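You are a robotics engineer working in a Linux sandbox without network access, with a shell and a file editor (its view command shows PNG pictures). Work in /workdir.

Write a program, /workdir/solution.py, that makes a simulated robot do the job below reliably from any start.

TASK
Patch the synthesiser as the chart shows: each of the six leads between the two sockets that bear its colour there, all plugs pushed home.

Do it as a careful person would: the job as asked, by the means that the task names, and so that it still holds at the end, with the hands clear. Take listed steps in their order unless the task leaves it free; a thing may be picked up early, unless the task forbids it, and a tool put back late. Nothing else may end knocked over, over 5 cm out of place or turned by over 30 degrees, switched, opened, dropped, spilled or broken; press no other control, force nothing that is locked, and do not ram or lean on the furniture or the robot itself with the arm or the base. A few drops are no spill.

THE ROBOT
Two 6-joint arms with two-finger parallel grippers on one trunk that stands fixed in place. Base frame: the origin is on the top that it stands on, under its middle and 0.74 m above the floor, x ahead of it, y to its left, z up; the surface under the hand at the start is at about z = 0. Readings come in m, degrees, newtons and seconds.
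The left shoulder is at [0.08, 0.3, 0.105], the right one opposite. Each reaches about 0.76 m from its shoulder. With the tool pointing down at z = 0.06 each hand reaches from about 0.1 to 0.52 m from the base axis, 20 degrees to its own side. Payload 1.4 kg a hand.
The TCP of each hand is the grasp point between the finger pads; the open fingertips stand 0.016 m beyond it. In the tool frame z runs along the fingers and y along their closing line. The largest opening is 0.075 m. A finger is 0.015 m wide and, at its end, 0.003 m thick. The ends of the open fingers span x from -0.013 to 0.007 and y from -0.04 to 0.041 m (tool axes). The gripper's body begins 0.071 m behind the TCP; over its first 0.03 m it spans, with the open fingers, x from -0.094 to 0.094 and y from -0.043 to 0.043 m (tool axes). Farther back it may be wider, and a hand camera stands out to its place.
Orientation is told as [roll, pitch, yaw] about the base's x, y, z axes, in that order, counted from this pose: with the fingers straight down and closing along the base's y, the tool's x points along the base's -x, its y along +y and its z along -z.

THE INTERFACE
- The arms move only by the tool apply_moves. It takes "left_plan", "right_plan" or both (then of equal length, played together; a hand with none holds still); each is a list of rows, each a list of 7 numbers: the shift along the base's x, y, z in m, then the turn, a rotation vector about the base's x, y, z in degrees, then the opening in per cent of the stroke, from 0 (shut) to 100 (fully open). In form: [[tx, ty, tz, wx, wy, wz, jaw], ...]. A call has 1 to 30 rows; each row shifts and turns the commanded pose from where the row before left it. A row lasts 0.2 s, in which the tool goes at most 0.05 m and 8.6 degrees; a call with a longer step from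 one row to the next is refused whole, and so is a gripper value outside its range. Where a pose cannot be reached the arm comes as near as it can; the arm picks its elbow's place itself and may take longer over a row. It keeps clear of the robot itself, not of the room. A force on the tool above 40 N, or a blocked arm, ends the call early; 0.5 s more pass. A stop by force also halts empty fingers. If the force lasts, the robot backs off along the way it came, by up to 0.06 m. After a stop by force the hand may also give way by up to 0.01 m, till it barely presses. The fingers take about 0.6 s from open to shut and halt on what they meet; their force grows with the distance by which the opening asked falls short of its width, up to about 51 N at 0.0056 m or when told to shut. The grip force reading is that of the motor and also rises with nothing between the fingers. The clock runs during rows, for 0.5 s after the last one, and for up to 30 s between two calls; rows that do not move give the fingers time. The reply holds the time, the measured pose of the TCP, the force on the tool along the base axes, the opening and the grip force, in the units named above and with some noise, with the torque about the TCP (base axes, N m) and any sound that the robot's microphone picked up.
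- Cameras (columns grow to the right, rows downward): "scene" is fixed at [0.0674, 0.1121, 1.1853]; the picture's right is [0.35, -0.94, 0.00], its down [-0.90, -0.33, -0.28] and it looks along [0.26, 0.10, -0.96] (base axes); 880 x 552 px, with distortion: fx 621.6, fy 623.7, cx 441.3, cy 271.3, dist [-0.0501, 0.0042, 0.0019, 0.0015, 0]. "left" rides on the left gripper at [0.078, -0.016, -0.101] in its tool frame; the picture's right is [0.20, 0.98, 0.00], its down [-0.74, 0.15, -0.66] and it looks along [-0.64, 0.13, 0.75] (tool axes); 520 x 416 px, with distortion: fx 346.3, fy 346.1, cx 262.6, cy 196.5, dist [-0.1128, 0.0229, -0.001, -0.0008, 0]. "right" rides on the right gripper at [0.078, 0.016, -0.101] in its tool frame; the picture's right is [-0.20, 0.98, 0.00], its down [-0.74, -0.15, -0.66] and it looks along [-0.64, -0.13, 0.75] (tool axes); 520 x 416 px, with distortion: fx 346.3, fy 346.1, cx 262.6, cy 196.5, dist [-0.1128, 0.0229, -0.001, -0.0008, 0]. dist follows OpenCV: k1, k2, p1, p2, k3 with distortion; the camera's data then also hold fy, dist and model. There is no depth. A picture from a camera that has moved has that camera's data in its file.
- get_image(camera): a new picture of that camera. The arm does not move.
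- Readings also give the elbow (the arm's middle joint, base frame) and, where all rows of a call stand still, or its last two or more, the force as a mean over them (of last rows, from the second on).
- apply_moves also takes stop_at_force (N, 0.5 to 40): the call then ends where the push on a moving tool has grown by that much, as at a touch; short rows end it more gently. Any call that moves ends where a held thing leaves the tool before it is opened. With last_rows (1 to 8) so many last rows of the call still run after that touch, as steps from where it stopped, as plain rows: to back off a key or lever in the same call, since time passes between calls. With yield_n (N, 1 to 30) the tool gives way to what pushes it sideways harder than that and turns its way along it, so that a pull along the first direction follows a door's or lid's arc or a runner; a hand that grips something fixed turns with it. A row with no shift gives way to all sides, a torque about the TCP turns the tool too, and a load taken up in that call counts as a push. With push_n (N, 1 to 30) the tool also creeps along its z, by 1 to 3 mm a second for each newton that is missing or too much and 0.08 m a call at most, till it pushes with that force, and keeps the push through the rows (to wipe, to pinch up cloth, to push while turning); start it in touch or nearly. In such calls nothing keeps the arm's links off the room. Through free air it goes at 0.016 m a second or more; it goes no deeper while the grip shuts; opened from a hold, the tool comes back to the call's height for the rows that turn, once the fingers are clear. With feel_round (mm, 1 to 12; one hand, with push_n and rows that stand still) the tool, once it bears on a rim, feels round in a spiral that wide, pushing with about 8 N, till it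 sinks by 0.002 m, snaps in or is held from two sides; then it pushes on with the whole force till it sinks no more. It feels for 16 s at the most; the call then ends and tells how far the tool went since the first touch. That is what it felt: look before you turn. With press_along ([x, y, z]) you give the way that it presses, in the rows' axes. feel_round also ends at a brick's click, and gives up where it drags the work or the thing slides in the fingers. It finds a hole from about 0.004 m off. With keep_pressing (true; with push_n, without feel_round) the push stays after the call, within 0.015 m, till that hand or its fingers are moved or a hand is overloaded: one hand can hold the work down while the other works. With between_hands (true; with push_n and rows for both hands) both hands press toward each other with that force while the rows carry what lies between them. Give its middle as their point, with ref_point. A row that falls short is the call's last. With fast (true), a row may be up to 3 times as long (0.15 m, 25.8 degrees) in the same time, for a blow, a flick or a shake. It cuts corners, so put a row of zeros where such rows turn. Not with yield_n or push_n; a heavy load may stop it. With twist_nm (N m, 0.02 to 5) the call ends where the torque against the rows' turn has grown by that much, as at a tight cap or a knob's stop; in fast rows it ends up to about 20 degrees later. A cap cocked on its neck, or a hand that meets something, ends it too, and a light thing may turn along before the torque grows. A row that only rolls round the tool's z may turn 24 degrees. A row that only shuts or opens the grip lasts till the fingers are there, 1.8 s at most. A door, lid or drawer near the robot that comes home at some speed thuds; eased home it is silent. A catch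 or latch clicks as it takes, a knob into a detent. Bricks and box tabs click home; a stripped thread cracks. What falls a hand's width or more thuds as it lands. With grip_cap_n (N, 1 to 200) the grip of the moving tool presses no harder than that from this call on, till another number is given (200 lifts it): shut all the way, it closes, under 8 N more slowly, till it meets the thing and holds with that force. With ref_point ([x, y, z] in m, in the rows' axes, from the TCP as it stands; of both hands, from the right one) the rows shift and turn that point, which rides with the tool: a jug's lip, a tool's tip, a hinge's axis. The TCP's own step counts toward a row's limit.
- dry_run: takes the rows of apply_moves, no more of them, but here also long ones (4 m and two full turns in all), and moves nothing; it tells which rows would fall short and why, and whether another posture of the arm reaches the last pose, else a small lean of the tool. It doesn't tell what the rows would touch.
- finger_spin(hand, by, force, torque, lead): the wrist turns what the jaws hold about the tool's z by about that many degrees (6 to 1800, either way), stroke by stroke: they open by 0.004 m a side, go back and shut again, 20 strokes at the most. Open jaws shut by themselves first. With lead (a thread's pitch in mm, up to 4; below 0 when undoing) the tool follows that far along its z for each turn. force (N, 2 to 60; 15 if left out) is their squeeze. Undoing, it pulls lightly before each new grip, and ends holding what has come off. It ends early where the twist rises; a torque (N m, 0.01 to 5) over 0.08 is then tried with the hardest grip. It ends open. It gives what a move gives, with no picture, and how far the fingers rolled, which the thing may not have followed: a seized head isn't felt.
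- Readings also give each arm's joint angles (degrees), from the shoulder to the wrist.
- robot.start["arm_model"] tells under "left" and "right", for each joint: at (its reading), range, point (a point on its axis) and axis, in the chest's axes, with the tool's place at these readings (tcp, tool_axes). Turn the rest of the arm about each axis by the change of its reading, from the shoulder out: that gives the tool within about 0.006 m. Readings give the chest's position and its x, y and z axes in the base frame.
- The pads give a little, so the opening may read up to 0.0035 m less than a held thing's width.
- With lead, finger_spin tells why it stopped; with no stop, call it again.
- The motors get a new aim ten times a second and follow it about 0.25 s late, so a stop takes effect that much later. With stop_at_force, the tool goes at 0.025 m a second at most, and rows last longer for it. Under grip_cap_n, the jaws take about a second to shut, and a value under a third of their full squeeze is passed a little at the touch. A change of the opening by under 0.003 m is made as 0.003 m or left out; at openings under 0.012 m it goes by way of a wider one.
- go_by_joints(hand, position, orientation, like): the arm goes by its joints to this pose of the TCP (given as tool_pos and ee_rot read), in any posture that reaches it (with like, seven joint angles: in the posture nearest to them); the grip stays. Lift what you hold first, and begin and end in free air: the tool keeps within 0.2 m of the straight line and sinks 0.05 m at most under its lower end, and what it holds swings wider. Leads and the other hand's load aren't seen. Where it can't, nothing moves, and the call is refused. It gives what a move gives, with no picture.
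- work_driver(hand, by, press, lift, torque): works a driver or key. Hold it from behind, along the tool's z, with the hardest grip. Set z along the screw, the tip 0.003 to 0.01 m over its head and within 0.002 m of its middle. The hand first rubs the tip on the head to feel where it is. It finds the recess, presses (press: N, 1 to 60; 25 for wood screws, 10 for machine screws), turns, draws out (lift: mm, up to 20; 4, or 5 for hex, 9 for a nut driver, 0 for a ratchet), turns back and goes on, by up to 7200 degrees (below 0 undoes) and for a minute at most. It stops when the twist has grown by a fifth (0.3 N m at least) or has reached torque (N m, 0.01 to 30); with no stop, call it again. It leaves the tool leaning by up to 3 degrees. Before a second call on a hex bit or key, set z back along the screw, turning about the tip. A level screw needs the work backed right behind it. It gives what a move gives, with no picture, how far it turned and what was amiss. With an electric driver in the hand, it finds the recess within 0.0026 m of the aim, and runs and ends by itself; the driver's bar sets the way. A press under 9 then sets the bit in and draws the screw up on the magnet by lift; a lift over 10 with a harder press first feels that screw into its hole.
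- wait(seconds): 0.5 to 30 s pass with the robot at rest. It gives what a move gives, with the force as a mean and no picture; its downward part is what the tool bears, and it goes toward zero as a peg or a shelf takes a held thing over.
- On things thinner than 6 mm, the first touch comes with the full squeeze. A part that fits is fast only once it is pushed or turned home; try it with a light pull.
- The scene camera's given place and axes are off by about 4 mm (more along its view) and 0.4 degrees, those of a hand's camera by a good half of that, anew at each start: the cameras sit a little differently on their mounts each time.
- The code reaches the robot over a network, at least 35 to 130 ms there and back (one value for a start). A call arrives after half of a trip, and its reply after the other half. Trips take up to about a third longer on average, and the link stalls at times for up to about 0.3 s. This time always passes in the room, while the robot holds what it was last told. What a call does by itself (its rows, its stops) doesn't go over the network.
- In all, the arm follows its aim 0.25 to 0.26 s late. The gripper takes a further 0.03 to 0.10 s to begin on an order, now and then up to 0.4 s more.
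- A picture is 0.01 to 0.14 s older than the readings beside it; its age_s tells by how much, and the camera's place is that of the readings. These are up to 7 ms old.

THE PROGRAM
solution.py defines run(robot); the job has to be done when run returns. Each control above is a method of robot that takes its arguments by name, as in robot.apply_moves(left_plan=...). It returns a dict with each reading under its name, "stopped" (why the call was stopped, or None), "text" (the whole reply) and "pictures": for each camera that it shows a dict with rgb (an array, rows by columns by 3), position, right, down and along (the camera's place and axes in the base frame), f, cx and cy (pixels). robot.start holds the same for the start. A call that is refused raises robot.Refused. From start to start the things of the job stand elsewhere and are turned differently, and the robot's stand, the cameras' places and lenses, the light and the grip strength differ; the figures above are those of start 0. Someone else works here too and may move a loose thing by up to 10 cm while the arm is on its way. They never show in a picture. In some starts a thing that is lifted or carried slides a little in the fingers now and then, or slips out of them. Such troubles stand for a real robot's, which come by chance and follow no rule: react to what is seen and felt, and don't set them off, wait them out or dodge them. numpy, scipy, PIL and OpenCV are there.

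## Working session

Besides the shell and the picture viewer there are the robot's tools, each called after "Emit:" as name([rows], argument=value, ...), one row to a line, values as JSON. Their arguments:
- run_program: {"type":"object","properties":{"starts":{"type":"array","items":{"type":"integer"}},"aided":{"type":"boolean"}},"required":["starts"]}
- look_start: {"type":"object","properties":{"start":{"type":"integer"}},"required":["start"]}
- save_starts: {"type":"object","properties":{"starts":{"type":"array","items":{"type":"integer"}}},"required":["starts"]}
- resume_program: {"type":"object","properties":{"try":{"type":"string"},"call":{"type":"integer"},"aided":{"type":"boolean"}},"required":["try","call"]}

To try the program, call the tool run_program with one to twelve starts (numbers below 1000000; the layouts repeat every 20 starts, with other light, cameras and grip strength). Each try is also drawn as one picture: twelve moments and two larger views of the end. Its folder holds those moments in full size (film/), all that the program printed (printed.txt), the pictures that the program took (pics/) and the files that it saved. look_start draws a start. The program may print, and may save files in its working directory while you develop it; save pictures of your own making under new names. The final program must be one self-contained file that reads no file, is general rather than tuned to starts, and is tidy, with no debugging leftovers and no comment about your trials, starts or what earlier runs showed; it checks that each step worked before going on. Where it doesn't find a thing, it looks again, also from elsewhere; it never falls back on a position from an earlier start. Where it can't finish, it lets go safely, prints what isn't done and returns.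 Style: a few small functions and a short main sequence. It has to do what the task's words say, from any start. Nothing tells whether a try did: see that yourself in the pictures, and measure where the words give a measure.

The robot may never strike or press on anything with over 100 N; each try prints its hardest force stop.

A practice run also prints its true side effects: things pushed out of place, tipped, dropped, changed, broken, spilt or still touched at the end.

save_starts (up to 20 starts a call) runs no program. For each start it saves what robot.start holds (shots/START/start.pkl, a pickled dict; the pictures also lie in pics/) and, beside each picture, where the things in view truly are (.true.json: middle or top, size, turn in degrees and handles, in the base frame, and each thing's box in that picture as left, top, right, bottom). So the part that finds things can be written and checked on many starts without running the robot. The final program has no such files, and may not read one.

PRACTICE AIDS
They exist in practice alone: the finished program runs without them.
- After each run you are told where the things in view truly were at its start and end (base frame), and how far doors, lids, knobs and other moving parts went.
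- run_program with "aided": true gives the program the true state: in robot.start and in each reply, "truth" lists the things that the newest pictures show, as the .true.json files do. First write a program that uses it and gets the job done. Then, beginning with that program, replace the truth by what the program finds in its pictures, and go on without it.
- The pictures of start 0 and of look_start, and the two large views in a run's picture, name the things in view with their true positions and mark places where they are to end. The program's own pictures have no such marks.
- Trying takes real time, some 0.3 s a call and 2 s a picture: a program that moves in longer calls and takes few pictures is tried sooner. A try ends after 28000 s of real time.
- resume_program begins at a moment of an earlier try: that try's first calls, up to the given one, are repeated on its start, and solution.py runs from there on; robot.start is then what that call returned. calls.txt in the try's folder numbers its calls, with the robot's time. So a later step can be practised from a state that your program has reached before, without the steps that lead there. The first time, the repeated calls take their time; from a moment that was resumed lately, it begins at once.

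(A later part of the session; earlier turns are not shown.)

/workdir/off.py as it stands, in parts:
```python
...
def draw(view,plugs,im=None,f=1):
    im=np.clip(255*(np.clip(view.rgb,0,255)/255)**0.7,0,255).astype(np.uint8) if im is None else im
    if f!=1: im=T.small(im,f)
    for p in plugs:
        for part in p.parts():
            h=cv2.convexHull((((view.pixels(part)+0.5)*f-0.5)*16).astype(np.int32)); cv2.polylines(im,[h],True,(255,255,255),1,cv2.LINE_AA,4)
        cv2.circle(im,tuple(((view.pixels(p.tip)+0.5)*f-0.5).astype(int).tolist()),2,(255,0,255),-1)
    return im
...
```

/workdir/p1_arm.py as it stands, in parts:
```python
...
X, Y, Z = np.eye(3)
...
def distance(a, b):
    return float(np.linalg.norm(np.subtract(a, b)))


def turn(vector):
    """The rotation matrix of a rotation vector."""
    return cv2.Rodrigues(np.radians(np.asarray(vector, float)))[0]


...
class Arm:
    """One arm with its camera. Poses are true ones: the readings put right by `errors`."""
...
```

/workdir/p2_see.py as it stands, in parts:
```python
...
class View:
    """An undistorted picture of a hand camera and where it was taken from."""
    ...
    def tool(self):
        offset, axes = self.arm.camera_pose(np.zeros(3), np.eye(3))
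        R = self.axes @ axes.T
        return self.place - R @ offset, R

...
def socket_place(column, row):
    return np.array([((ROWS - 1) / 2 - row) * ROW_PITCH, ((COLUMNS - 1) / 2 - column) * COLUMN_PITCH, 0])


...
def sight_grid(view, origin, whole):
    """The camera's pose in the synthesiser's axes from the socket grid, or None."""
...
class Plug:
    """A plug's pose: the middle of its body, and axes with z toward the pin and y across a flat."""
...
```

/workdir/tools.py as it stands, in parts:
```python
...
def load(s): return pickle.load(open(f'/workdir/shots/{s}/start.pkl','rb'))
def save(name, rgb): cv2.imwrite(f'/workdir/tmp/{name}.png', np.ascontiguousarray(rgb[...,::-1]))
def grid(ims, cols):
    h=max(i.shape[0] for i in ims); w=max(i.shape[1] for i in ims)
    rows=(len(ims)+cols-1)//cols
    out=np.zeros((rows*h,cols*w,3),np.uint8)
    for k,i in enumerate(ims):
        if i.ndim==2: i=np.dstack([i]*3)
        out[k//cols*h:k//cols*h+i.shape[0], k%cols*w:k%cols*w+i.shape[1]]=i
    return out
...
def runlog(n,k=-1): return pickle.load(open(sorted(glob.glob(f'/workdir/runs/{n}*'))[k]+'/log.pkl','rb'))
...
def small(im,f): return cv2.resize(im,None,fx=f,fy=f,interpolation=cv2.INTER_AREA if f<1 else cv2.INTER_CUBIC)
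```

```bash
cd /workdir && cat off.py tools.py t6.py sh.py; cat e9.py; ls runs
```

```text
import time,sys
exec(open('/workdir/p1_arm.py').read()); exec(open('/workdir/p2_see.py').read())
import tools as T
np.set_printoptions(precision=4,suppress=True,linewidth=200)
def mkview(e,D=None):
    a=Arm.__new__(Arm); a.name=e['cam']; a.foot=e['foot']; a.mount=e['mount']; a.width=e['width']
    a.errors=D['errors'][a.name] if D else e['errors']; a.white=D['white'][a.name] if D else e['white']
    v=View(a,e['pic']); v.truth=e['truth']; return v
def mksynth(D):
    s=Synth(D['origin']); s.axes=D['axes']; s.map=D['map']; s.colours=list(D.get('colours',[])); return s
def cname(c):
    h=np.angle(c,deg=True)%360
    return min({'red':25,'orange':52,'yellow':78,'green':170,'blue':245,'purple':305}.items(),key=lambda kv:abs(kv[1]-h))[0]
def draw(view,plugs,im=None,f=1):
    im=np.clip(255*(np.clip(view.rgb,0,255)/255)**0.7,0,255).astype(np.uint8) if im is None else im
    if f!=1: im=T.small(im,f)
    for p in plugs:
        for part in p.parts():
            h=cv2.convexHull((((view.pixels(part)+0.5)*f-0.5)*16).astype(np.int32)); cv2.polylines(im,[h],True,(255,255,255),1,cv2.LINE_AA,4)
        cv2.circle(im,tuple(((view.pixels(p.tip)+0.5)*f-0.5).astype(int).tolist()),2,(255,0,255),-1)
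    return im
COL={n:complex(m*np.exp(1j*np.radians(h))) for n,h,m in (('red',32,.47),('orange',56,.43),('yellow',80,.39),('green',165,.32),('blue',-108,.38),('purple',-62,.27))}
import pickle, json, numpy as np, cv2
def load(s): return pickle.load(open(f'/workdir/shots/{s}/start.pkl','rb'))
def save(name, rgb): cv2.imwrite(f'/workdir/tmp/{name}.png', np.ascontiguousarray(rgb[...,::-1]))
def grid(ims, cols):
    h=max(i.shape[0] for i in ims); w=max(i.shape[1] for i in ims)
    rows=(len(ims)+cols-1)//cols
    out=np.zeros((rows*h,cols*w,3),np.uint8)
    for k,i in enumerate(ims):
        if i.ndim==2: i=np.dstack([i]*3)
        out[k//cols*h:k//cols*h+i.shape[0], k%cols*w:k%cols*w+i.shape[1]]=i
    return out
def rd(path): return cv2.imread(path)[...,::-1].copy()
def sheet(paths, cols, name, scale=1.0):
    ims=[]
    for p in paths:
        im=rd(p)
        if scale!=1: im=cv2.resize(im,None,fx=scale,fy=scale,interpolation=cv2.INTER_AREA if scale<1 else cv2.INTER_CUBIC)
        cv2.putText(im,p.split('/')[-1][:-4],(4,16),0,0.55,(255,0,0),2); ims.append(im)
    save(name,grid(ims,cols))
import glob
def runlog(n,k=-1): return pickle.load(open(sorted(glob.glob(f'/workdir/runs/{n}*'))[k]+'/log.pkl','rb'))
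def Kmat(c): return np.array([[c['f'],0,c['cx']],[0,c.get('fy',c['f']),c['cy']],[0,0,1]])
def proj(c,P):
    R=np.array([c['right'],c['down'],c['along']]); P=np.array(P,float); sh=P.shape
    return cv2.projectPoints((P.reshape(-1,3)-c['position'])@R.T,np.zeros(3),np.zeros(3),Kmat(c),np.array(c.get('dist',np.zeros(5)),float))[0].reshape(sh[:-1]+(2,))
def plane(c,o,u,v,ur,vr,res):
    U,V=np.meshgrid(np.arange(*ur,res),np.arange(*vr,res))
    m=proj(c,o+U[...,None]*u+V[...,None]*v).astype(np.float32)
    return cv2.remap(c['rgb'],m[...,0],m[...,1],cv2.INTER_CUBIC)
def devlog(n,k=-1):
    D=pickle.load(open(sorted(glob.glob(f'/workdir/runs/{n}*'))[k]+'/log.pkl','rb'))
    for e in D['log']: e['pic']['rgb']=cv2.imdecode(e['pic']['rgb'],1)
    return D
def label(im,t):
    im=np.ascontiguousarray(np.clip(im,0,255).astype(np.uint8)); cv2.putText(im,str(t),(4,18),0,0.6,(255,0,0),2); return im
def small(im,f): return cv2.resize(im,None,fx=f,fy=f,interpolation=cv2.INTER_AREA if f<1 else cv2.INTER_CUBIC)
from off import *
class Rb: pass
r=Rb(); r.start=T.load(18); a=Arm(r,'left'); a.width=0.0109; a.white=np.array([1.25,1.0,0.75])
synth=Synth(np.array([0.351,0.192,0.061])); synth.colours=list(COL.values())
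ims=[]
tr=[(-2.5,-4.2,25),(-2.5,-4.2,25),(-1.5,-3.2,25),(-1.5,-3.2,25),(-.5,-.2,22),(-2.5,1.8,25),(-1.5,2.8,25),(-1.5,2.8,25),(-6.5,-.2,25),(-4.5,-1.2,25),(-4.5,-1.2,25),(-3.5,-1.2,25),(-.5,-.2,21),(-.5,-.2,20),(-.5,-.2,21),(2.5,-.2,25)]
for i,e in enumerate(T.runlog('011')):
    if i%3: continue
    v=View(a,e['pic'])
    if i==0:
        w=np.median(v.rgb[60:110,100:200].reshape(-1,3),0); a.white=w/w.mean(); print(a.white)
    t=time.time(); p,m=held_plug(v,COL['green'],synth,25); t=time.time()-t
    P,R=v.tool(); ims.append(draw(v,[Plug(P+R@p.middle,R@p.axis,R[:,1])],f=4)[360:900,900:1220])
    if i==0: ims.append(T.small((v.colour(COL['green'])*255).astype(np.uint8),4)[360:900,900:1220])
    s=sight_grid(v,synth.origin,False); v.place,v.axes=s; P,R=v.tool()
    print(i,round(m,2),p.middle*1000,np.degrees(np.arctan2(p.axis[0],p.axis[2])).round(1),'tip',((P+R@p.tip-socket_place(2,2))*1000).round(1),'axis',R@p.axis,np.subtract(tr[i],[0,0,25]),round(t,1))
T.save('s',T.grid(ims[:4],4))
for i,e in enumerate(T.runlog('008')):
    v=View(a,e['pic']); p,m=held_plug(v,COL['green'],synth,35)
    P,R=v.tool(); print(i,round(m,2),p.middle*1000,np.degrees(np.arctan2(p.axis[0],p.axis[2])).round(1),np.degrees(np.arccos(-(R@p.axis)[2])).round(1),[t['tilt'] for t in e['truth'] if t['name']=='green plug'])
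    if i in (0,7): ims.insert(2,draw(v,[Plug(P+R@p.middle,R@p.axis,R[:,1])],f=4)[360:900,900:1220])
T.save('s',T.grid(ims[:5],5))
import sys,glob
from tools import *
# sh.py rundir pattern cols scale [from to]
run=sorted(glob.glob(f'/workdir/runs/{sys.argv[1]}*'))[-1]
ps=sorted(glob.glob(f'{run}/{sys.argv[2]}'))
if len(sys.argv)>5: ps=ps[int(sys.argv[5]):int(sys.argv[6])]
sheet(ps,int(sys.argv[3]),'s',float(sys.argv[4])); print(len(ps))
def run(robot):
    L=Arm(robot,'left'); rng=np.random.default_rng(0); out=[]
    while len(out)<260:
        q=rng.uniform(LOW+4,HIGH-4); q[0]=rng.uniform(-70,70)
        p,R=fk(1,q); r=np.hypot(*(p-foot(1))[:2])
        if not(0.01<p[2]<0.3 and 0.1<r<0.33 and p[0]>0.12 and R[2,2]<-0.3 and abs(q[4])<60): continue
        q0=ik(1,L.cp,L.cR); rows=[]; a=(L.cp,L.cR)
        for k in range(1,5):
            b=fk(1,q0+(q-q0)*k/4); rows.append([*(b[0]-a[0]),*rotvec(b[1]@a[1].T),100]); a=b
        try: t=robot.dry_run(left_plan=rows)['text']
        except robot.Refused as e: t='REF '+str(e)
        out.append((q,t))
    pickle.dump(out,open('log.pkl','wb'))
002_start0
003_start19
004_start18
005_start18
006_start18
007_start18
008_start18
009_start18
010_start14
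010_start19
010_start8
011_start18
013_start18
014_start14
014_start8
```

View /workdir/start0/pics/000_scene.png

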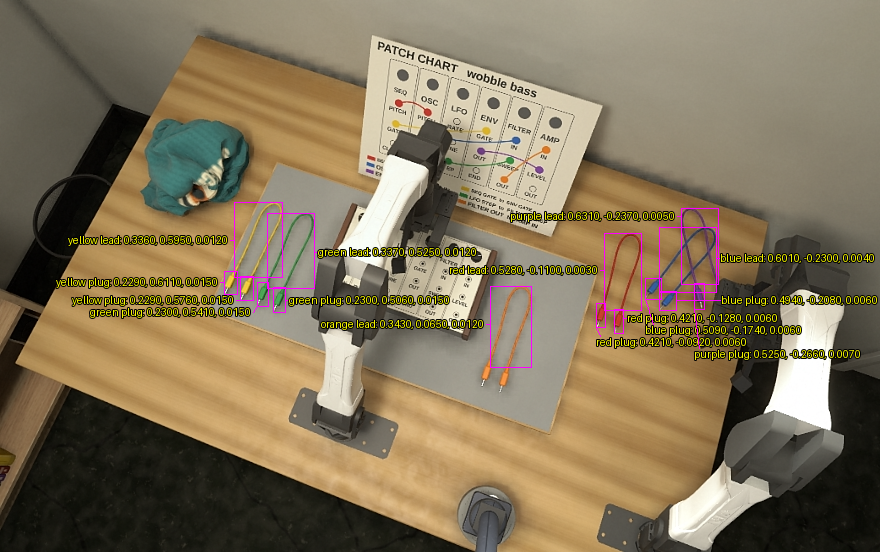

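```bash
cd /workdir && cat base.py | sed -n 1,200p | head -120; for i in 5 6 7 8; do echo "--- e$i"; cat e$i.py; done
```

```text
import numpy as np, cv2, pickle
from scipy.spatial.transform import Rotation as Rot
np.set_printoptions(precision=4,suppress=True,linewidth=200)
X,Y,Z=np.eye(3)
DOWN=np.diag([-1.,1,-1])
def unit(v): return np.asarray(v,float)/np.linalg.norm(v)
def rot(axis,deg): return Rot.from_rotvec(unit(axis)*deg,degrees=True).as_matrix()
def rotvec(R): return Rot.from_matrix(R).as_rotvec(degrees=True)
def ori(*rpy): return Rot.from_euler('xyz',rpy,degrees=True).as_matrix()@DOWN
def frame(z,x):
    z=unit(z); x=unit(x-z*np.dot(x,z)); return np.column_stack([x,np.cross(z,x),z])
AHEAD=np.array([[0,0,1.],[0,1,0],[-1,0,0]])
UPPER,FORE,WRIST,HAND=0.264,np.array([0.245,0,0.06]),0.074,np.array([0.044,0,0.1663])
LOW=np.array([-140,-88,-88,-88,-88,-118.]); HIGH=np.array([140,118,85,88,88,118.])
def foot(side): return np.array([0.06,0.3*side,0.105])
def fk(side,q,links=False):
    A=rot(Z,q[0]); sh=foot(side)+A@(0.02*X)
    A=A@rot(Y,q[1]); el=sh+A@(UPPER*Z)
    A=A@rot(Y,q[2]); wr=el+A@FORE
    A=A@rot(Y,q[3]); w=wr+A@(WRIST*X)
    R=A@rot(Z,q[4])@rot(X,q[5])@AHEAD
    if links: return sh,el,wr,w,A,R
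    return w+R@HAND,R
def ik(side,p,R):
    w=p-R@HAND-foot(side)
    az=np.degrees(np.arctan2(w[1],w[0]))
    pitch,swing,roll=Rot.from_matrix(rot(Z,-az)@R@AHEAD.T).as_euler('YZX',degrees=True)
    if pitch<-120: pitch+=360
    u=np.hypot(*w[:2])-0.02-WRIST*np.cos(np.radians(pitch)); v=w[2]+WRIST*np.sin(np.radians(pitch))
    d,f=np.hypot(u,v),np.linalg.norm(FORE)
    if not 0.06<d<UPPER+f-1e-4: return None
    sh=np.degrees(np.arctan2(u,v)-np.arccos((UPPER**2+d*d-f*f)/(2*UPPER*d)))
    el=np.degrees(np.arccos((d*d-UPPER**2-f*f)/(2*UPPER*f))-np.arctan2(FORE[0],FORE[2]))
    return np.array([az,sh,el,pitch-sh-el,swing,roll])
def margin(q):
    if q is None: return -99.
    return float(min((q-LOW).min(),(HIGH-q).min(),(q[2]+76)-8))
class Arm:
    def __init__(s,robot,name):
        s.robot,s.name=robot,name; s.side=1 if name=='left' else -1
        s.note(robot.start if 'time' in robot.start else robot.wait(seconds=0.5)); s.cp,s.cR=s.p.copy(),s.R.copy(); s.jaw=100*min(s.width/0.075,1) if s.r[name+'_grip_force']<5 else 0
    def note(s,r):
        n=s.name; s.r=r
        s.p=np.array(r[n+'_tool_pos']); s.R=ori(*r[n+'_ee_rot']); s.width=r[n+'_grip_width']; s.force=np.array(r[n+'_ft_force'])
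        j=r[n+'_joint angles']; s.q=np.array([-s.side*j[0],j[1],j[3]-90,j[4],s.side*(j[5]-90),-s.side*j[6]])
    def play(s,poses,**kw):
        for i in range(0,len(poses),30):
            rows=[]
            for p,R in poses[i:i+30]:
                rows.append([*(p-s.cp),*rotvec(R@s.cR.T),s.jaw]); s.cp,s.cR=np.array(p),R
            r=s.robot.apply_moves(**{s.name+'_plan':rows},**kw); s.note(r)
            extra=[l for l in r['text'].split('\n') if not l.startswith(('left_','right_','chest','time')) and 'allow a turn' not in l]
            if extra or r['stopped']: print('  !',r['stopped'],extra)
        return r
    def line(s,p,R=None,step=0.03,turn=6,**kw):
        R=s.cR if R is None else R; p=np.array(p,float); w=rotvec(R@s.cR.T)
        n=int(max(np.linalg.norm(p-s.cp)/step,np.linalg.norm(w)/turn))+1
        return s.play([(s.cp+(p-s.cp)*k/n,Rot.from_rotvec(w*k/n,degrees=True).as_matrix()@s.cR) for k in range(1,n+1)],**kw)
    def joint(s,p,R,step=0.035,turn=7):
        q0=ik(s.side,s.cp,s.cR); q1=ik(s.side,np.array(p,float),R)
        assert margin(q1)>0,(p,q1)
        n=2
        while True:
            P=[fk(s.side,q0+(q1-q0)*k/n) for k in range(n+1)]
            k=max(max(np.linalg.norm(b[0]-a[0])/step,np.linalg.norm(rotvec(b[1]@a[1].T))/turn) for a,b in zip(P,P[1:]))
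            if k<=1: break
            n=int(n*k)+1
        return s.play(P[1:])
    def grip(s,jaw,**kw):
        s.jaw=jaw; return s.play([(s.cp,s.cR)],**kw)
    def show(s,tag=''):
        print(tag,s.name,'t',s.r['time'],'p',s.p,'err mm',((s.p-s.cp)*1000).round(1),'deg',rotvec(s.R@s.cR.T).round(1),'F',s.force,'w',s.width,'q',s.q.round(1))
LOG=[]
def snap(robot,cam,arms=(),tag=''):
    r=robot.get_image(camera=cam); pic=r['pictures'][cam]
    LOG.append(dict(cam=cam,tag=tag,pic=pic,truth=r.get('truth'),arms={a.name:dict(p=a.p,R=a.R,q=a.q,cp=a.cp,cR=a.cR,w=a.width) for a in arms}))
    return pic
def dump(): pickle.dump(LOG,open('log.pkl','wb'))
from scipy.optimize import least_squares
def mount(robot,name):
    r=robot.start; c=r['pictures'][name]; R=ori(*r[name+'_ee_rot'])
    return R.T@(c['position']-np.array(r[name+'_tool_pos'])), R.T@np.column_stack([c['right'],c['down'],c['along']])
def view_pose(arm,eye,target,up=0.2,q0=None):
    mp,mR=mount(arm.robot,arm.name); ray=mR@unit([0,-up,1]); eye=np.array(eye,float); target=np.array(target,float)
    def res(q):
        p,R=fk(arm.side,q); c=p+R@mp
        return np.r_[(c-eye)*10,(R@ray-unit(target-c))*5,q[5]*0.001]
    best=min((least_squares(res,np.clip(q,LOW+7,HIGH-7),bounds=(LOW+6,HIGH-6)) for q in ([arm.q,np.array([0,0,0,30,0,0.])] if q0 is None else [q0])),key=lambda s:s.cost)
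    p,R=fk(arm.side,best.x); print('view',best.x.round(),p,p+R@mp,round(best.cost,4))
    return p,R
def things(robot_or_reply,name): return [t for t in robot_or_reply['truth'] if t['name']==name]
--- e5
def truthplug(robot,colour,near):
    r=robot.get_image(camera='scene')
    T=things(r,colour+' plug')
    if not T: print('  unseen'); return near
    t=min(T,key=lambda t:np.linalg.norm(np.array(t['centre'])-near)); print('  truth',[(t['centre'],t['yaw'],t['tilt']) for t in T]); return np.array(t['centre'])
def run(robot):
    L,R=Arm(robot,'left'),Arm(robot,'right'); A=(L,R)
    O=np.array([0.351,0.192,0.061]); PY=rot(Z,1)
    cR=Rot.from_rotvec([1.2795,1.443,1.4953],degrees=True).as_matrix(); cp=np.array([0.0015,0.0028,0.0016])
    tip=np.array([0,0,0.012])
    def cmd(p,R):
        Rr=R@cR.T; return p-R@tip-Rr@cp,Rr
    W=O+PY@np.array([-0.03,0.15,0]); n=PY@Y
    Rw=frame(-Z,-n)
    L.joint(*cmd(W+n*0.05+Z*0.03,Rw)); truthplug(robot,'green',L.p)
    L.grip(0,grip_cap_n=3); print(L.r['left_grip_force'])
    for d,z in ((0.04,-0.015),(0.028,-0.013),(0.02,-0.006),(0.013,0),(0.006,0.002),(0.0,0.002),(-0.006,0.002)):
        L.line(*cmd(W+n*d+Z*z,Rw),step=0.004 if d<0.03 else 0.02); L.show(d); snap(robot,'left',A); truthplug(robot,'green',L.p)
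    L.grip(0,grip_cap_n=200); print(L.r['left_grip_force'])
    L.line(*cmd(W+n*0.02+Z*0.0,Rw)); L.line(*cmd(W+n*0.02+Z*0.06,Rw));snap(robot,'left',A); truthplug(robot,'green',L.p)
    S=O+PY@np.array([-0.036,0.023,0]); Ri=ori(0,-3,0)
    L.joint(*cmd(S+Z*0.06,Ri)); L.show(); snap(robot,'left',A); truthplug(robot,'green',L.p)
    L.line(*cmd(S+Z*0.038,Ri)); L.show(); snap(robot,'left',A); truthplug(robot,'green',L.p)
    dump()
--- e6
def truthplug(robot,colour,near):
    r=robot.get_image(camera='scene')
    T=things(r,colour+' plug')
    if not T: print('  unseen'); return near
    t=min(T,key=lambda t:np.linalg.norm(np.array(t['centre'])-near)); print('  truth',[(t['centre'],t['yaw'],t['tilt']) for t in T]); return np.array(t['centre'])
def run(robot):
    L,R=Arm(robot,'left'),Arm(robot,'right'); A=(L,R)
    S=np.array([0.3146,0.2144,0.061])
    L.line(L.cp-Z*0.012,rot(Y,-19)@L.cR)
    for k in range(3):
        c=truthplug(robot,'green',L.p); d=S+Z*0.03-c
        if np.linalg.norm(d)<0.0007: break
        L.line(L.cp+d)
    snap(robot,'left',A)
    for k in range(14):
        r=L.line(L.cp-Z*0.004,step=0.002); L.show('push'); c=truthplug(robot,'green',L.p)
        if L.force[2]>30: break
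    snap(robot,'left',A)
    L.line(np.r_[L.cp[:2],L.p[2]],step=0.01); L.show('relax')
    L.grip(35); L.show('open')
    L.line(L.cp+Z*0.06); truthplug(robot,'green',L.p)
    L.joint([0.26,0.2,0.22],ori(0,-15,0)); truthplug(robot,'green',L.p); snap(robot,'left',A)
    L.joint([0.26,0.35,0.2],ori(0,-15,0)); truthplug(robot,'green',L.p); snap(robot,'left',A)
    dump()
--- e7
def run(robot):
    L,R=Arm(robot,'left'),Arm(robot,'right'); A=(L,R)
    rng=np.random.default_rng(1)
    O=np.array([0.34,0.16,0.061])
    for arm in A:
        arm.jaw=30; mp,mR=mount(robot,arm.name); P=[]
        while len(P)<22:
            q=rng.uniform(LOW+6,HIGH-6); q[0]=rng.uniform(-70,70)
            p,Rt=fk(arm.side,q)
            if not(0.13<p[2]<0.3 and 0.2<p[0]<0.38 and margin(q)>6 and Rt[2,2]<-0.5 and q[1]>-25 and q[2]<45): continue
            c=p+Rt@mp; d=(Rt@mR).T@(O-c); body=p+Rt@[-0.09,0,-0.06]
            if c[2]>0.17 and body[2]>0.15 and body[0]<0.45 and 0.12<d[2]<0.42 and abs(d[0]/d[2])<0.4 and -0.45<d[1]/d[2]<-0.1: P.append((q,p,Rt))
        P.sort(key=lambda t:t[0][5])
        home=arm.cp.copy(),arm.cR.copy()
        arm.joint([0.3,0.3*arm.side,0.22],ori(0,-25,0))
        for q,p,Rt in P:
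            arm.joint(p,Rt); snap(robot,arm.name,A)
        arm.joint([0.25,0.45*arm.side,0.22],ori(0,-25,30*arm.side))
    dump()
--- e8
def tp(robot,colour,near):
    r=robot.get_image(camera='scene')
    T=things(r,colour+' plug')
    t=min(T,key=lambda t:np.linalg.norm(np.array(t['centre'])-near)); return np.array(t['centre']),t['tilt'],t['yaw']
def run(robot):
    L,R=Arm(robot,'left'),Arm(robot,'right'); A=(L,R)
    S=np.array([0.3155,0.2142,0.061])
    L.line(L.cp-Z*0.012,rot(Y,-19)@L.cR)
    for k in range(3):
        c=tp(robot,'green',L.p)[0]; d=S+Z*0.03-c
        if np.linalg.norm(d)<0.0007: break
        L.line(L.cp+d)
    p0=L.cp.copy()
    for d in [Y*k for k in (-4,-3,-2,-1,1,2,3,4)]+[X*k for k in (-4,-3,-2,-1,1,2,3,4)]:
        L.line(p0+d/1000+Z*0.006); L.line(p0+d/1000-Z*0.002,step=0.004); a=tp(robot,'green',L.p)
        L.line(L.cp-Z*0.011,step=0.003); b=tp(robot,'green',L.p)
        print(d,((a[0]-S)*1000).round(1),a[1],'->',((b[0]-S)*1000).round(1),b[1:],L.force,((L.p-L.cp)*1000).round(1))
        snap(robot,'left',A)
        L.line(L.cp+Z*0.02,step=0.005)
    dump()
```

```bash
cd /workdir && cat > t7.py <<'E'
from off import *
class Rb: pass
r=Rb(); r.start=T.load(18); a=Arm(r,'left'); a.width=0.0109; a.white=np.array([1.25,1.0,0.75])
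ims=[]
for run,idx in (('011',[0]),('008',[0,3,7])):
    L=T.runlog(run)
    for i in idx:
        v=View(a,L[i]['pic']); P,R=v.tool()
        im=draw(v,[],f=4)
        for al in ((21,) if run=='011' or i==7 else (60,) if i==0 else ()):
            im=draw(v,[Plug(P,R@turn(Y*al)@Z,R[:,1])],f=4)
        c=cv2.findContours(T.small(v.open,4).round().astype(np.uint8),cv2.RETR_LIST,cv2.CHAIN_APPROX_NONE)[0]
        cv2.drawContours(im,c,-1,(255,0,0),1)
        ims.append(im[340:960,900:1220])
T.save('s',T.grid(ims,4))
E
python3 t7.py
```

```text
(no output)
```

View /workdir/tmp/s.png

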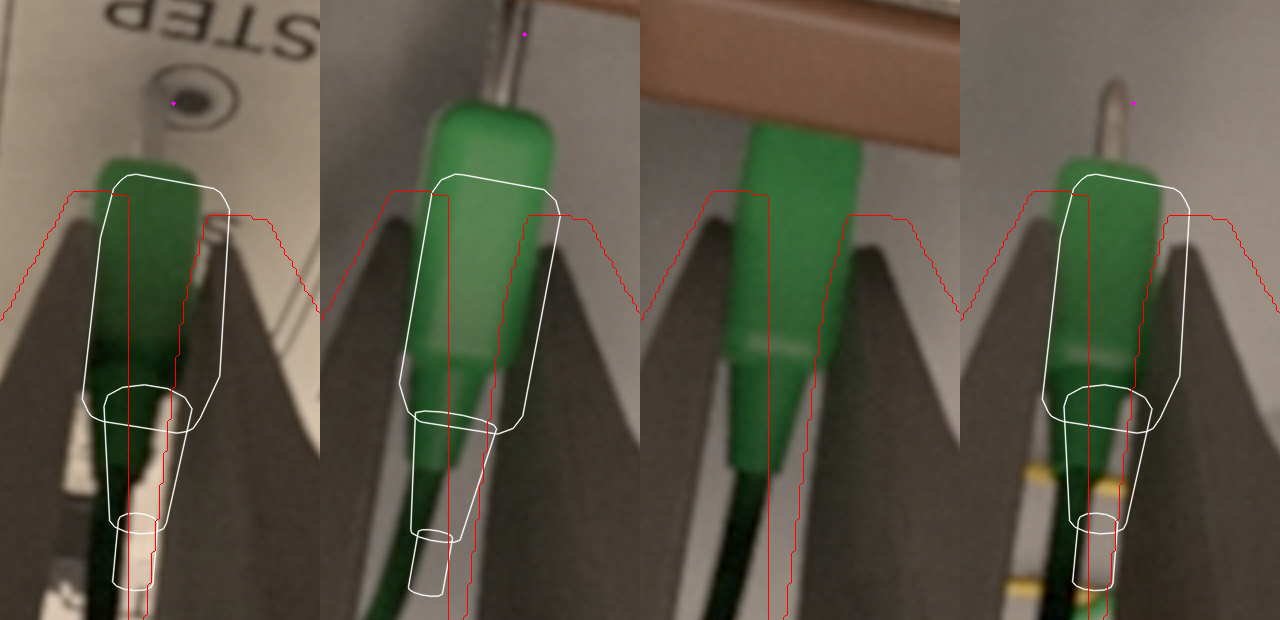

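```bash
cd /workdir && cat > t7.py <<'E'
from off import *
class Rb: pass
r=Rb(); r.start=T.load(18); a=Arm(r,'left'); a.width=0.0109; a.white=np.array([1.25,1.0,0.75])
ims=[]
L=T.runlog('011')
for i in (0,4,9,13):
    v=View(a,L[i]['pic']); s=sight_grid(v,np.array([0.351,0.192,0.061]),False); v.place,v.axes=s; P,R=v.tool()
    t=[t for t in L[i]['truth'] if t['name']=='green plug']
    t=min(t,key=lambda t:distance(t['centre'],[0.3155,0.2142,0.086])); print(t)
    m=(np.array(t['centre'])-[0.3155,0.2142,0.061])@turn(Z*1)+socket_place(2,2)
    p=Plug(m,-Z,R[:,1]); print('in hand',(m-P)@R*1000,np.degrees(np.arctan2((-Z@R)[0],(-Z@R)[2])))
    ims.append(draw(v,[p],f=4)[340:960,900:1220])
T.save('s',T.grid(ims,4))
E
python3 t7.py
```

```text
{'name': 'green plug', 'centre': [0.313, 0.21, 0.086], 'size': [0.012, 0.012, 0.05], 'yaw': 90.0, 'tilt': 0, 'foot_top_z': [0.061, 0.111]}
in hand [-1.3602 -1.3322  9.079 ] 21.906294146653128
{'name': 'green plug', 'centre': [0.315, 0.214, 0.083], 'size': [0.012, 0.012, 0.05], 'yaw': 90.0, 'tilt': 0, 'foot_top_z': [0.057, 0.108]}
in hand [-1.7277 -1.5873  8.7204] 22.082937175355962
{'name': 'green plug', 'centre': [0.311, 0.213, 0.086], 'size': [0.012, 0.012, 0.05], 'yaw': 90.0, 'tilt': 0, 'foot_top_z': [0.061, 0.111]}
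in hand [-1.4519 -1.5025  9.1359] 22.40848131438834
{'name': 'green plug', 'centre': [0.315, 0.214, 0.081], 'size': [0.012, 0.012, 0.05], 'yaw': 90.0, 'tilt': 1, 'foot_top_z': [0.056, 0.106]}
in hand [-1.304  -1.5088  9.1973] 21.936170179980845
```

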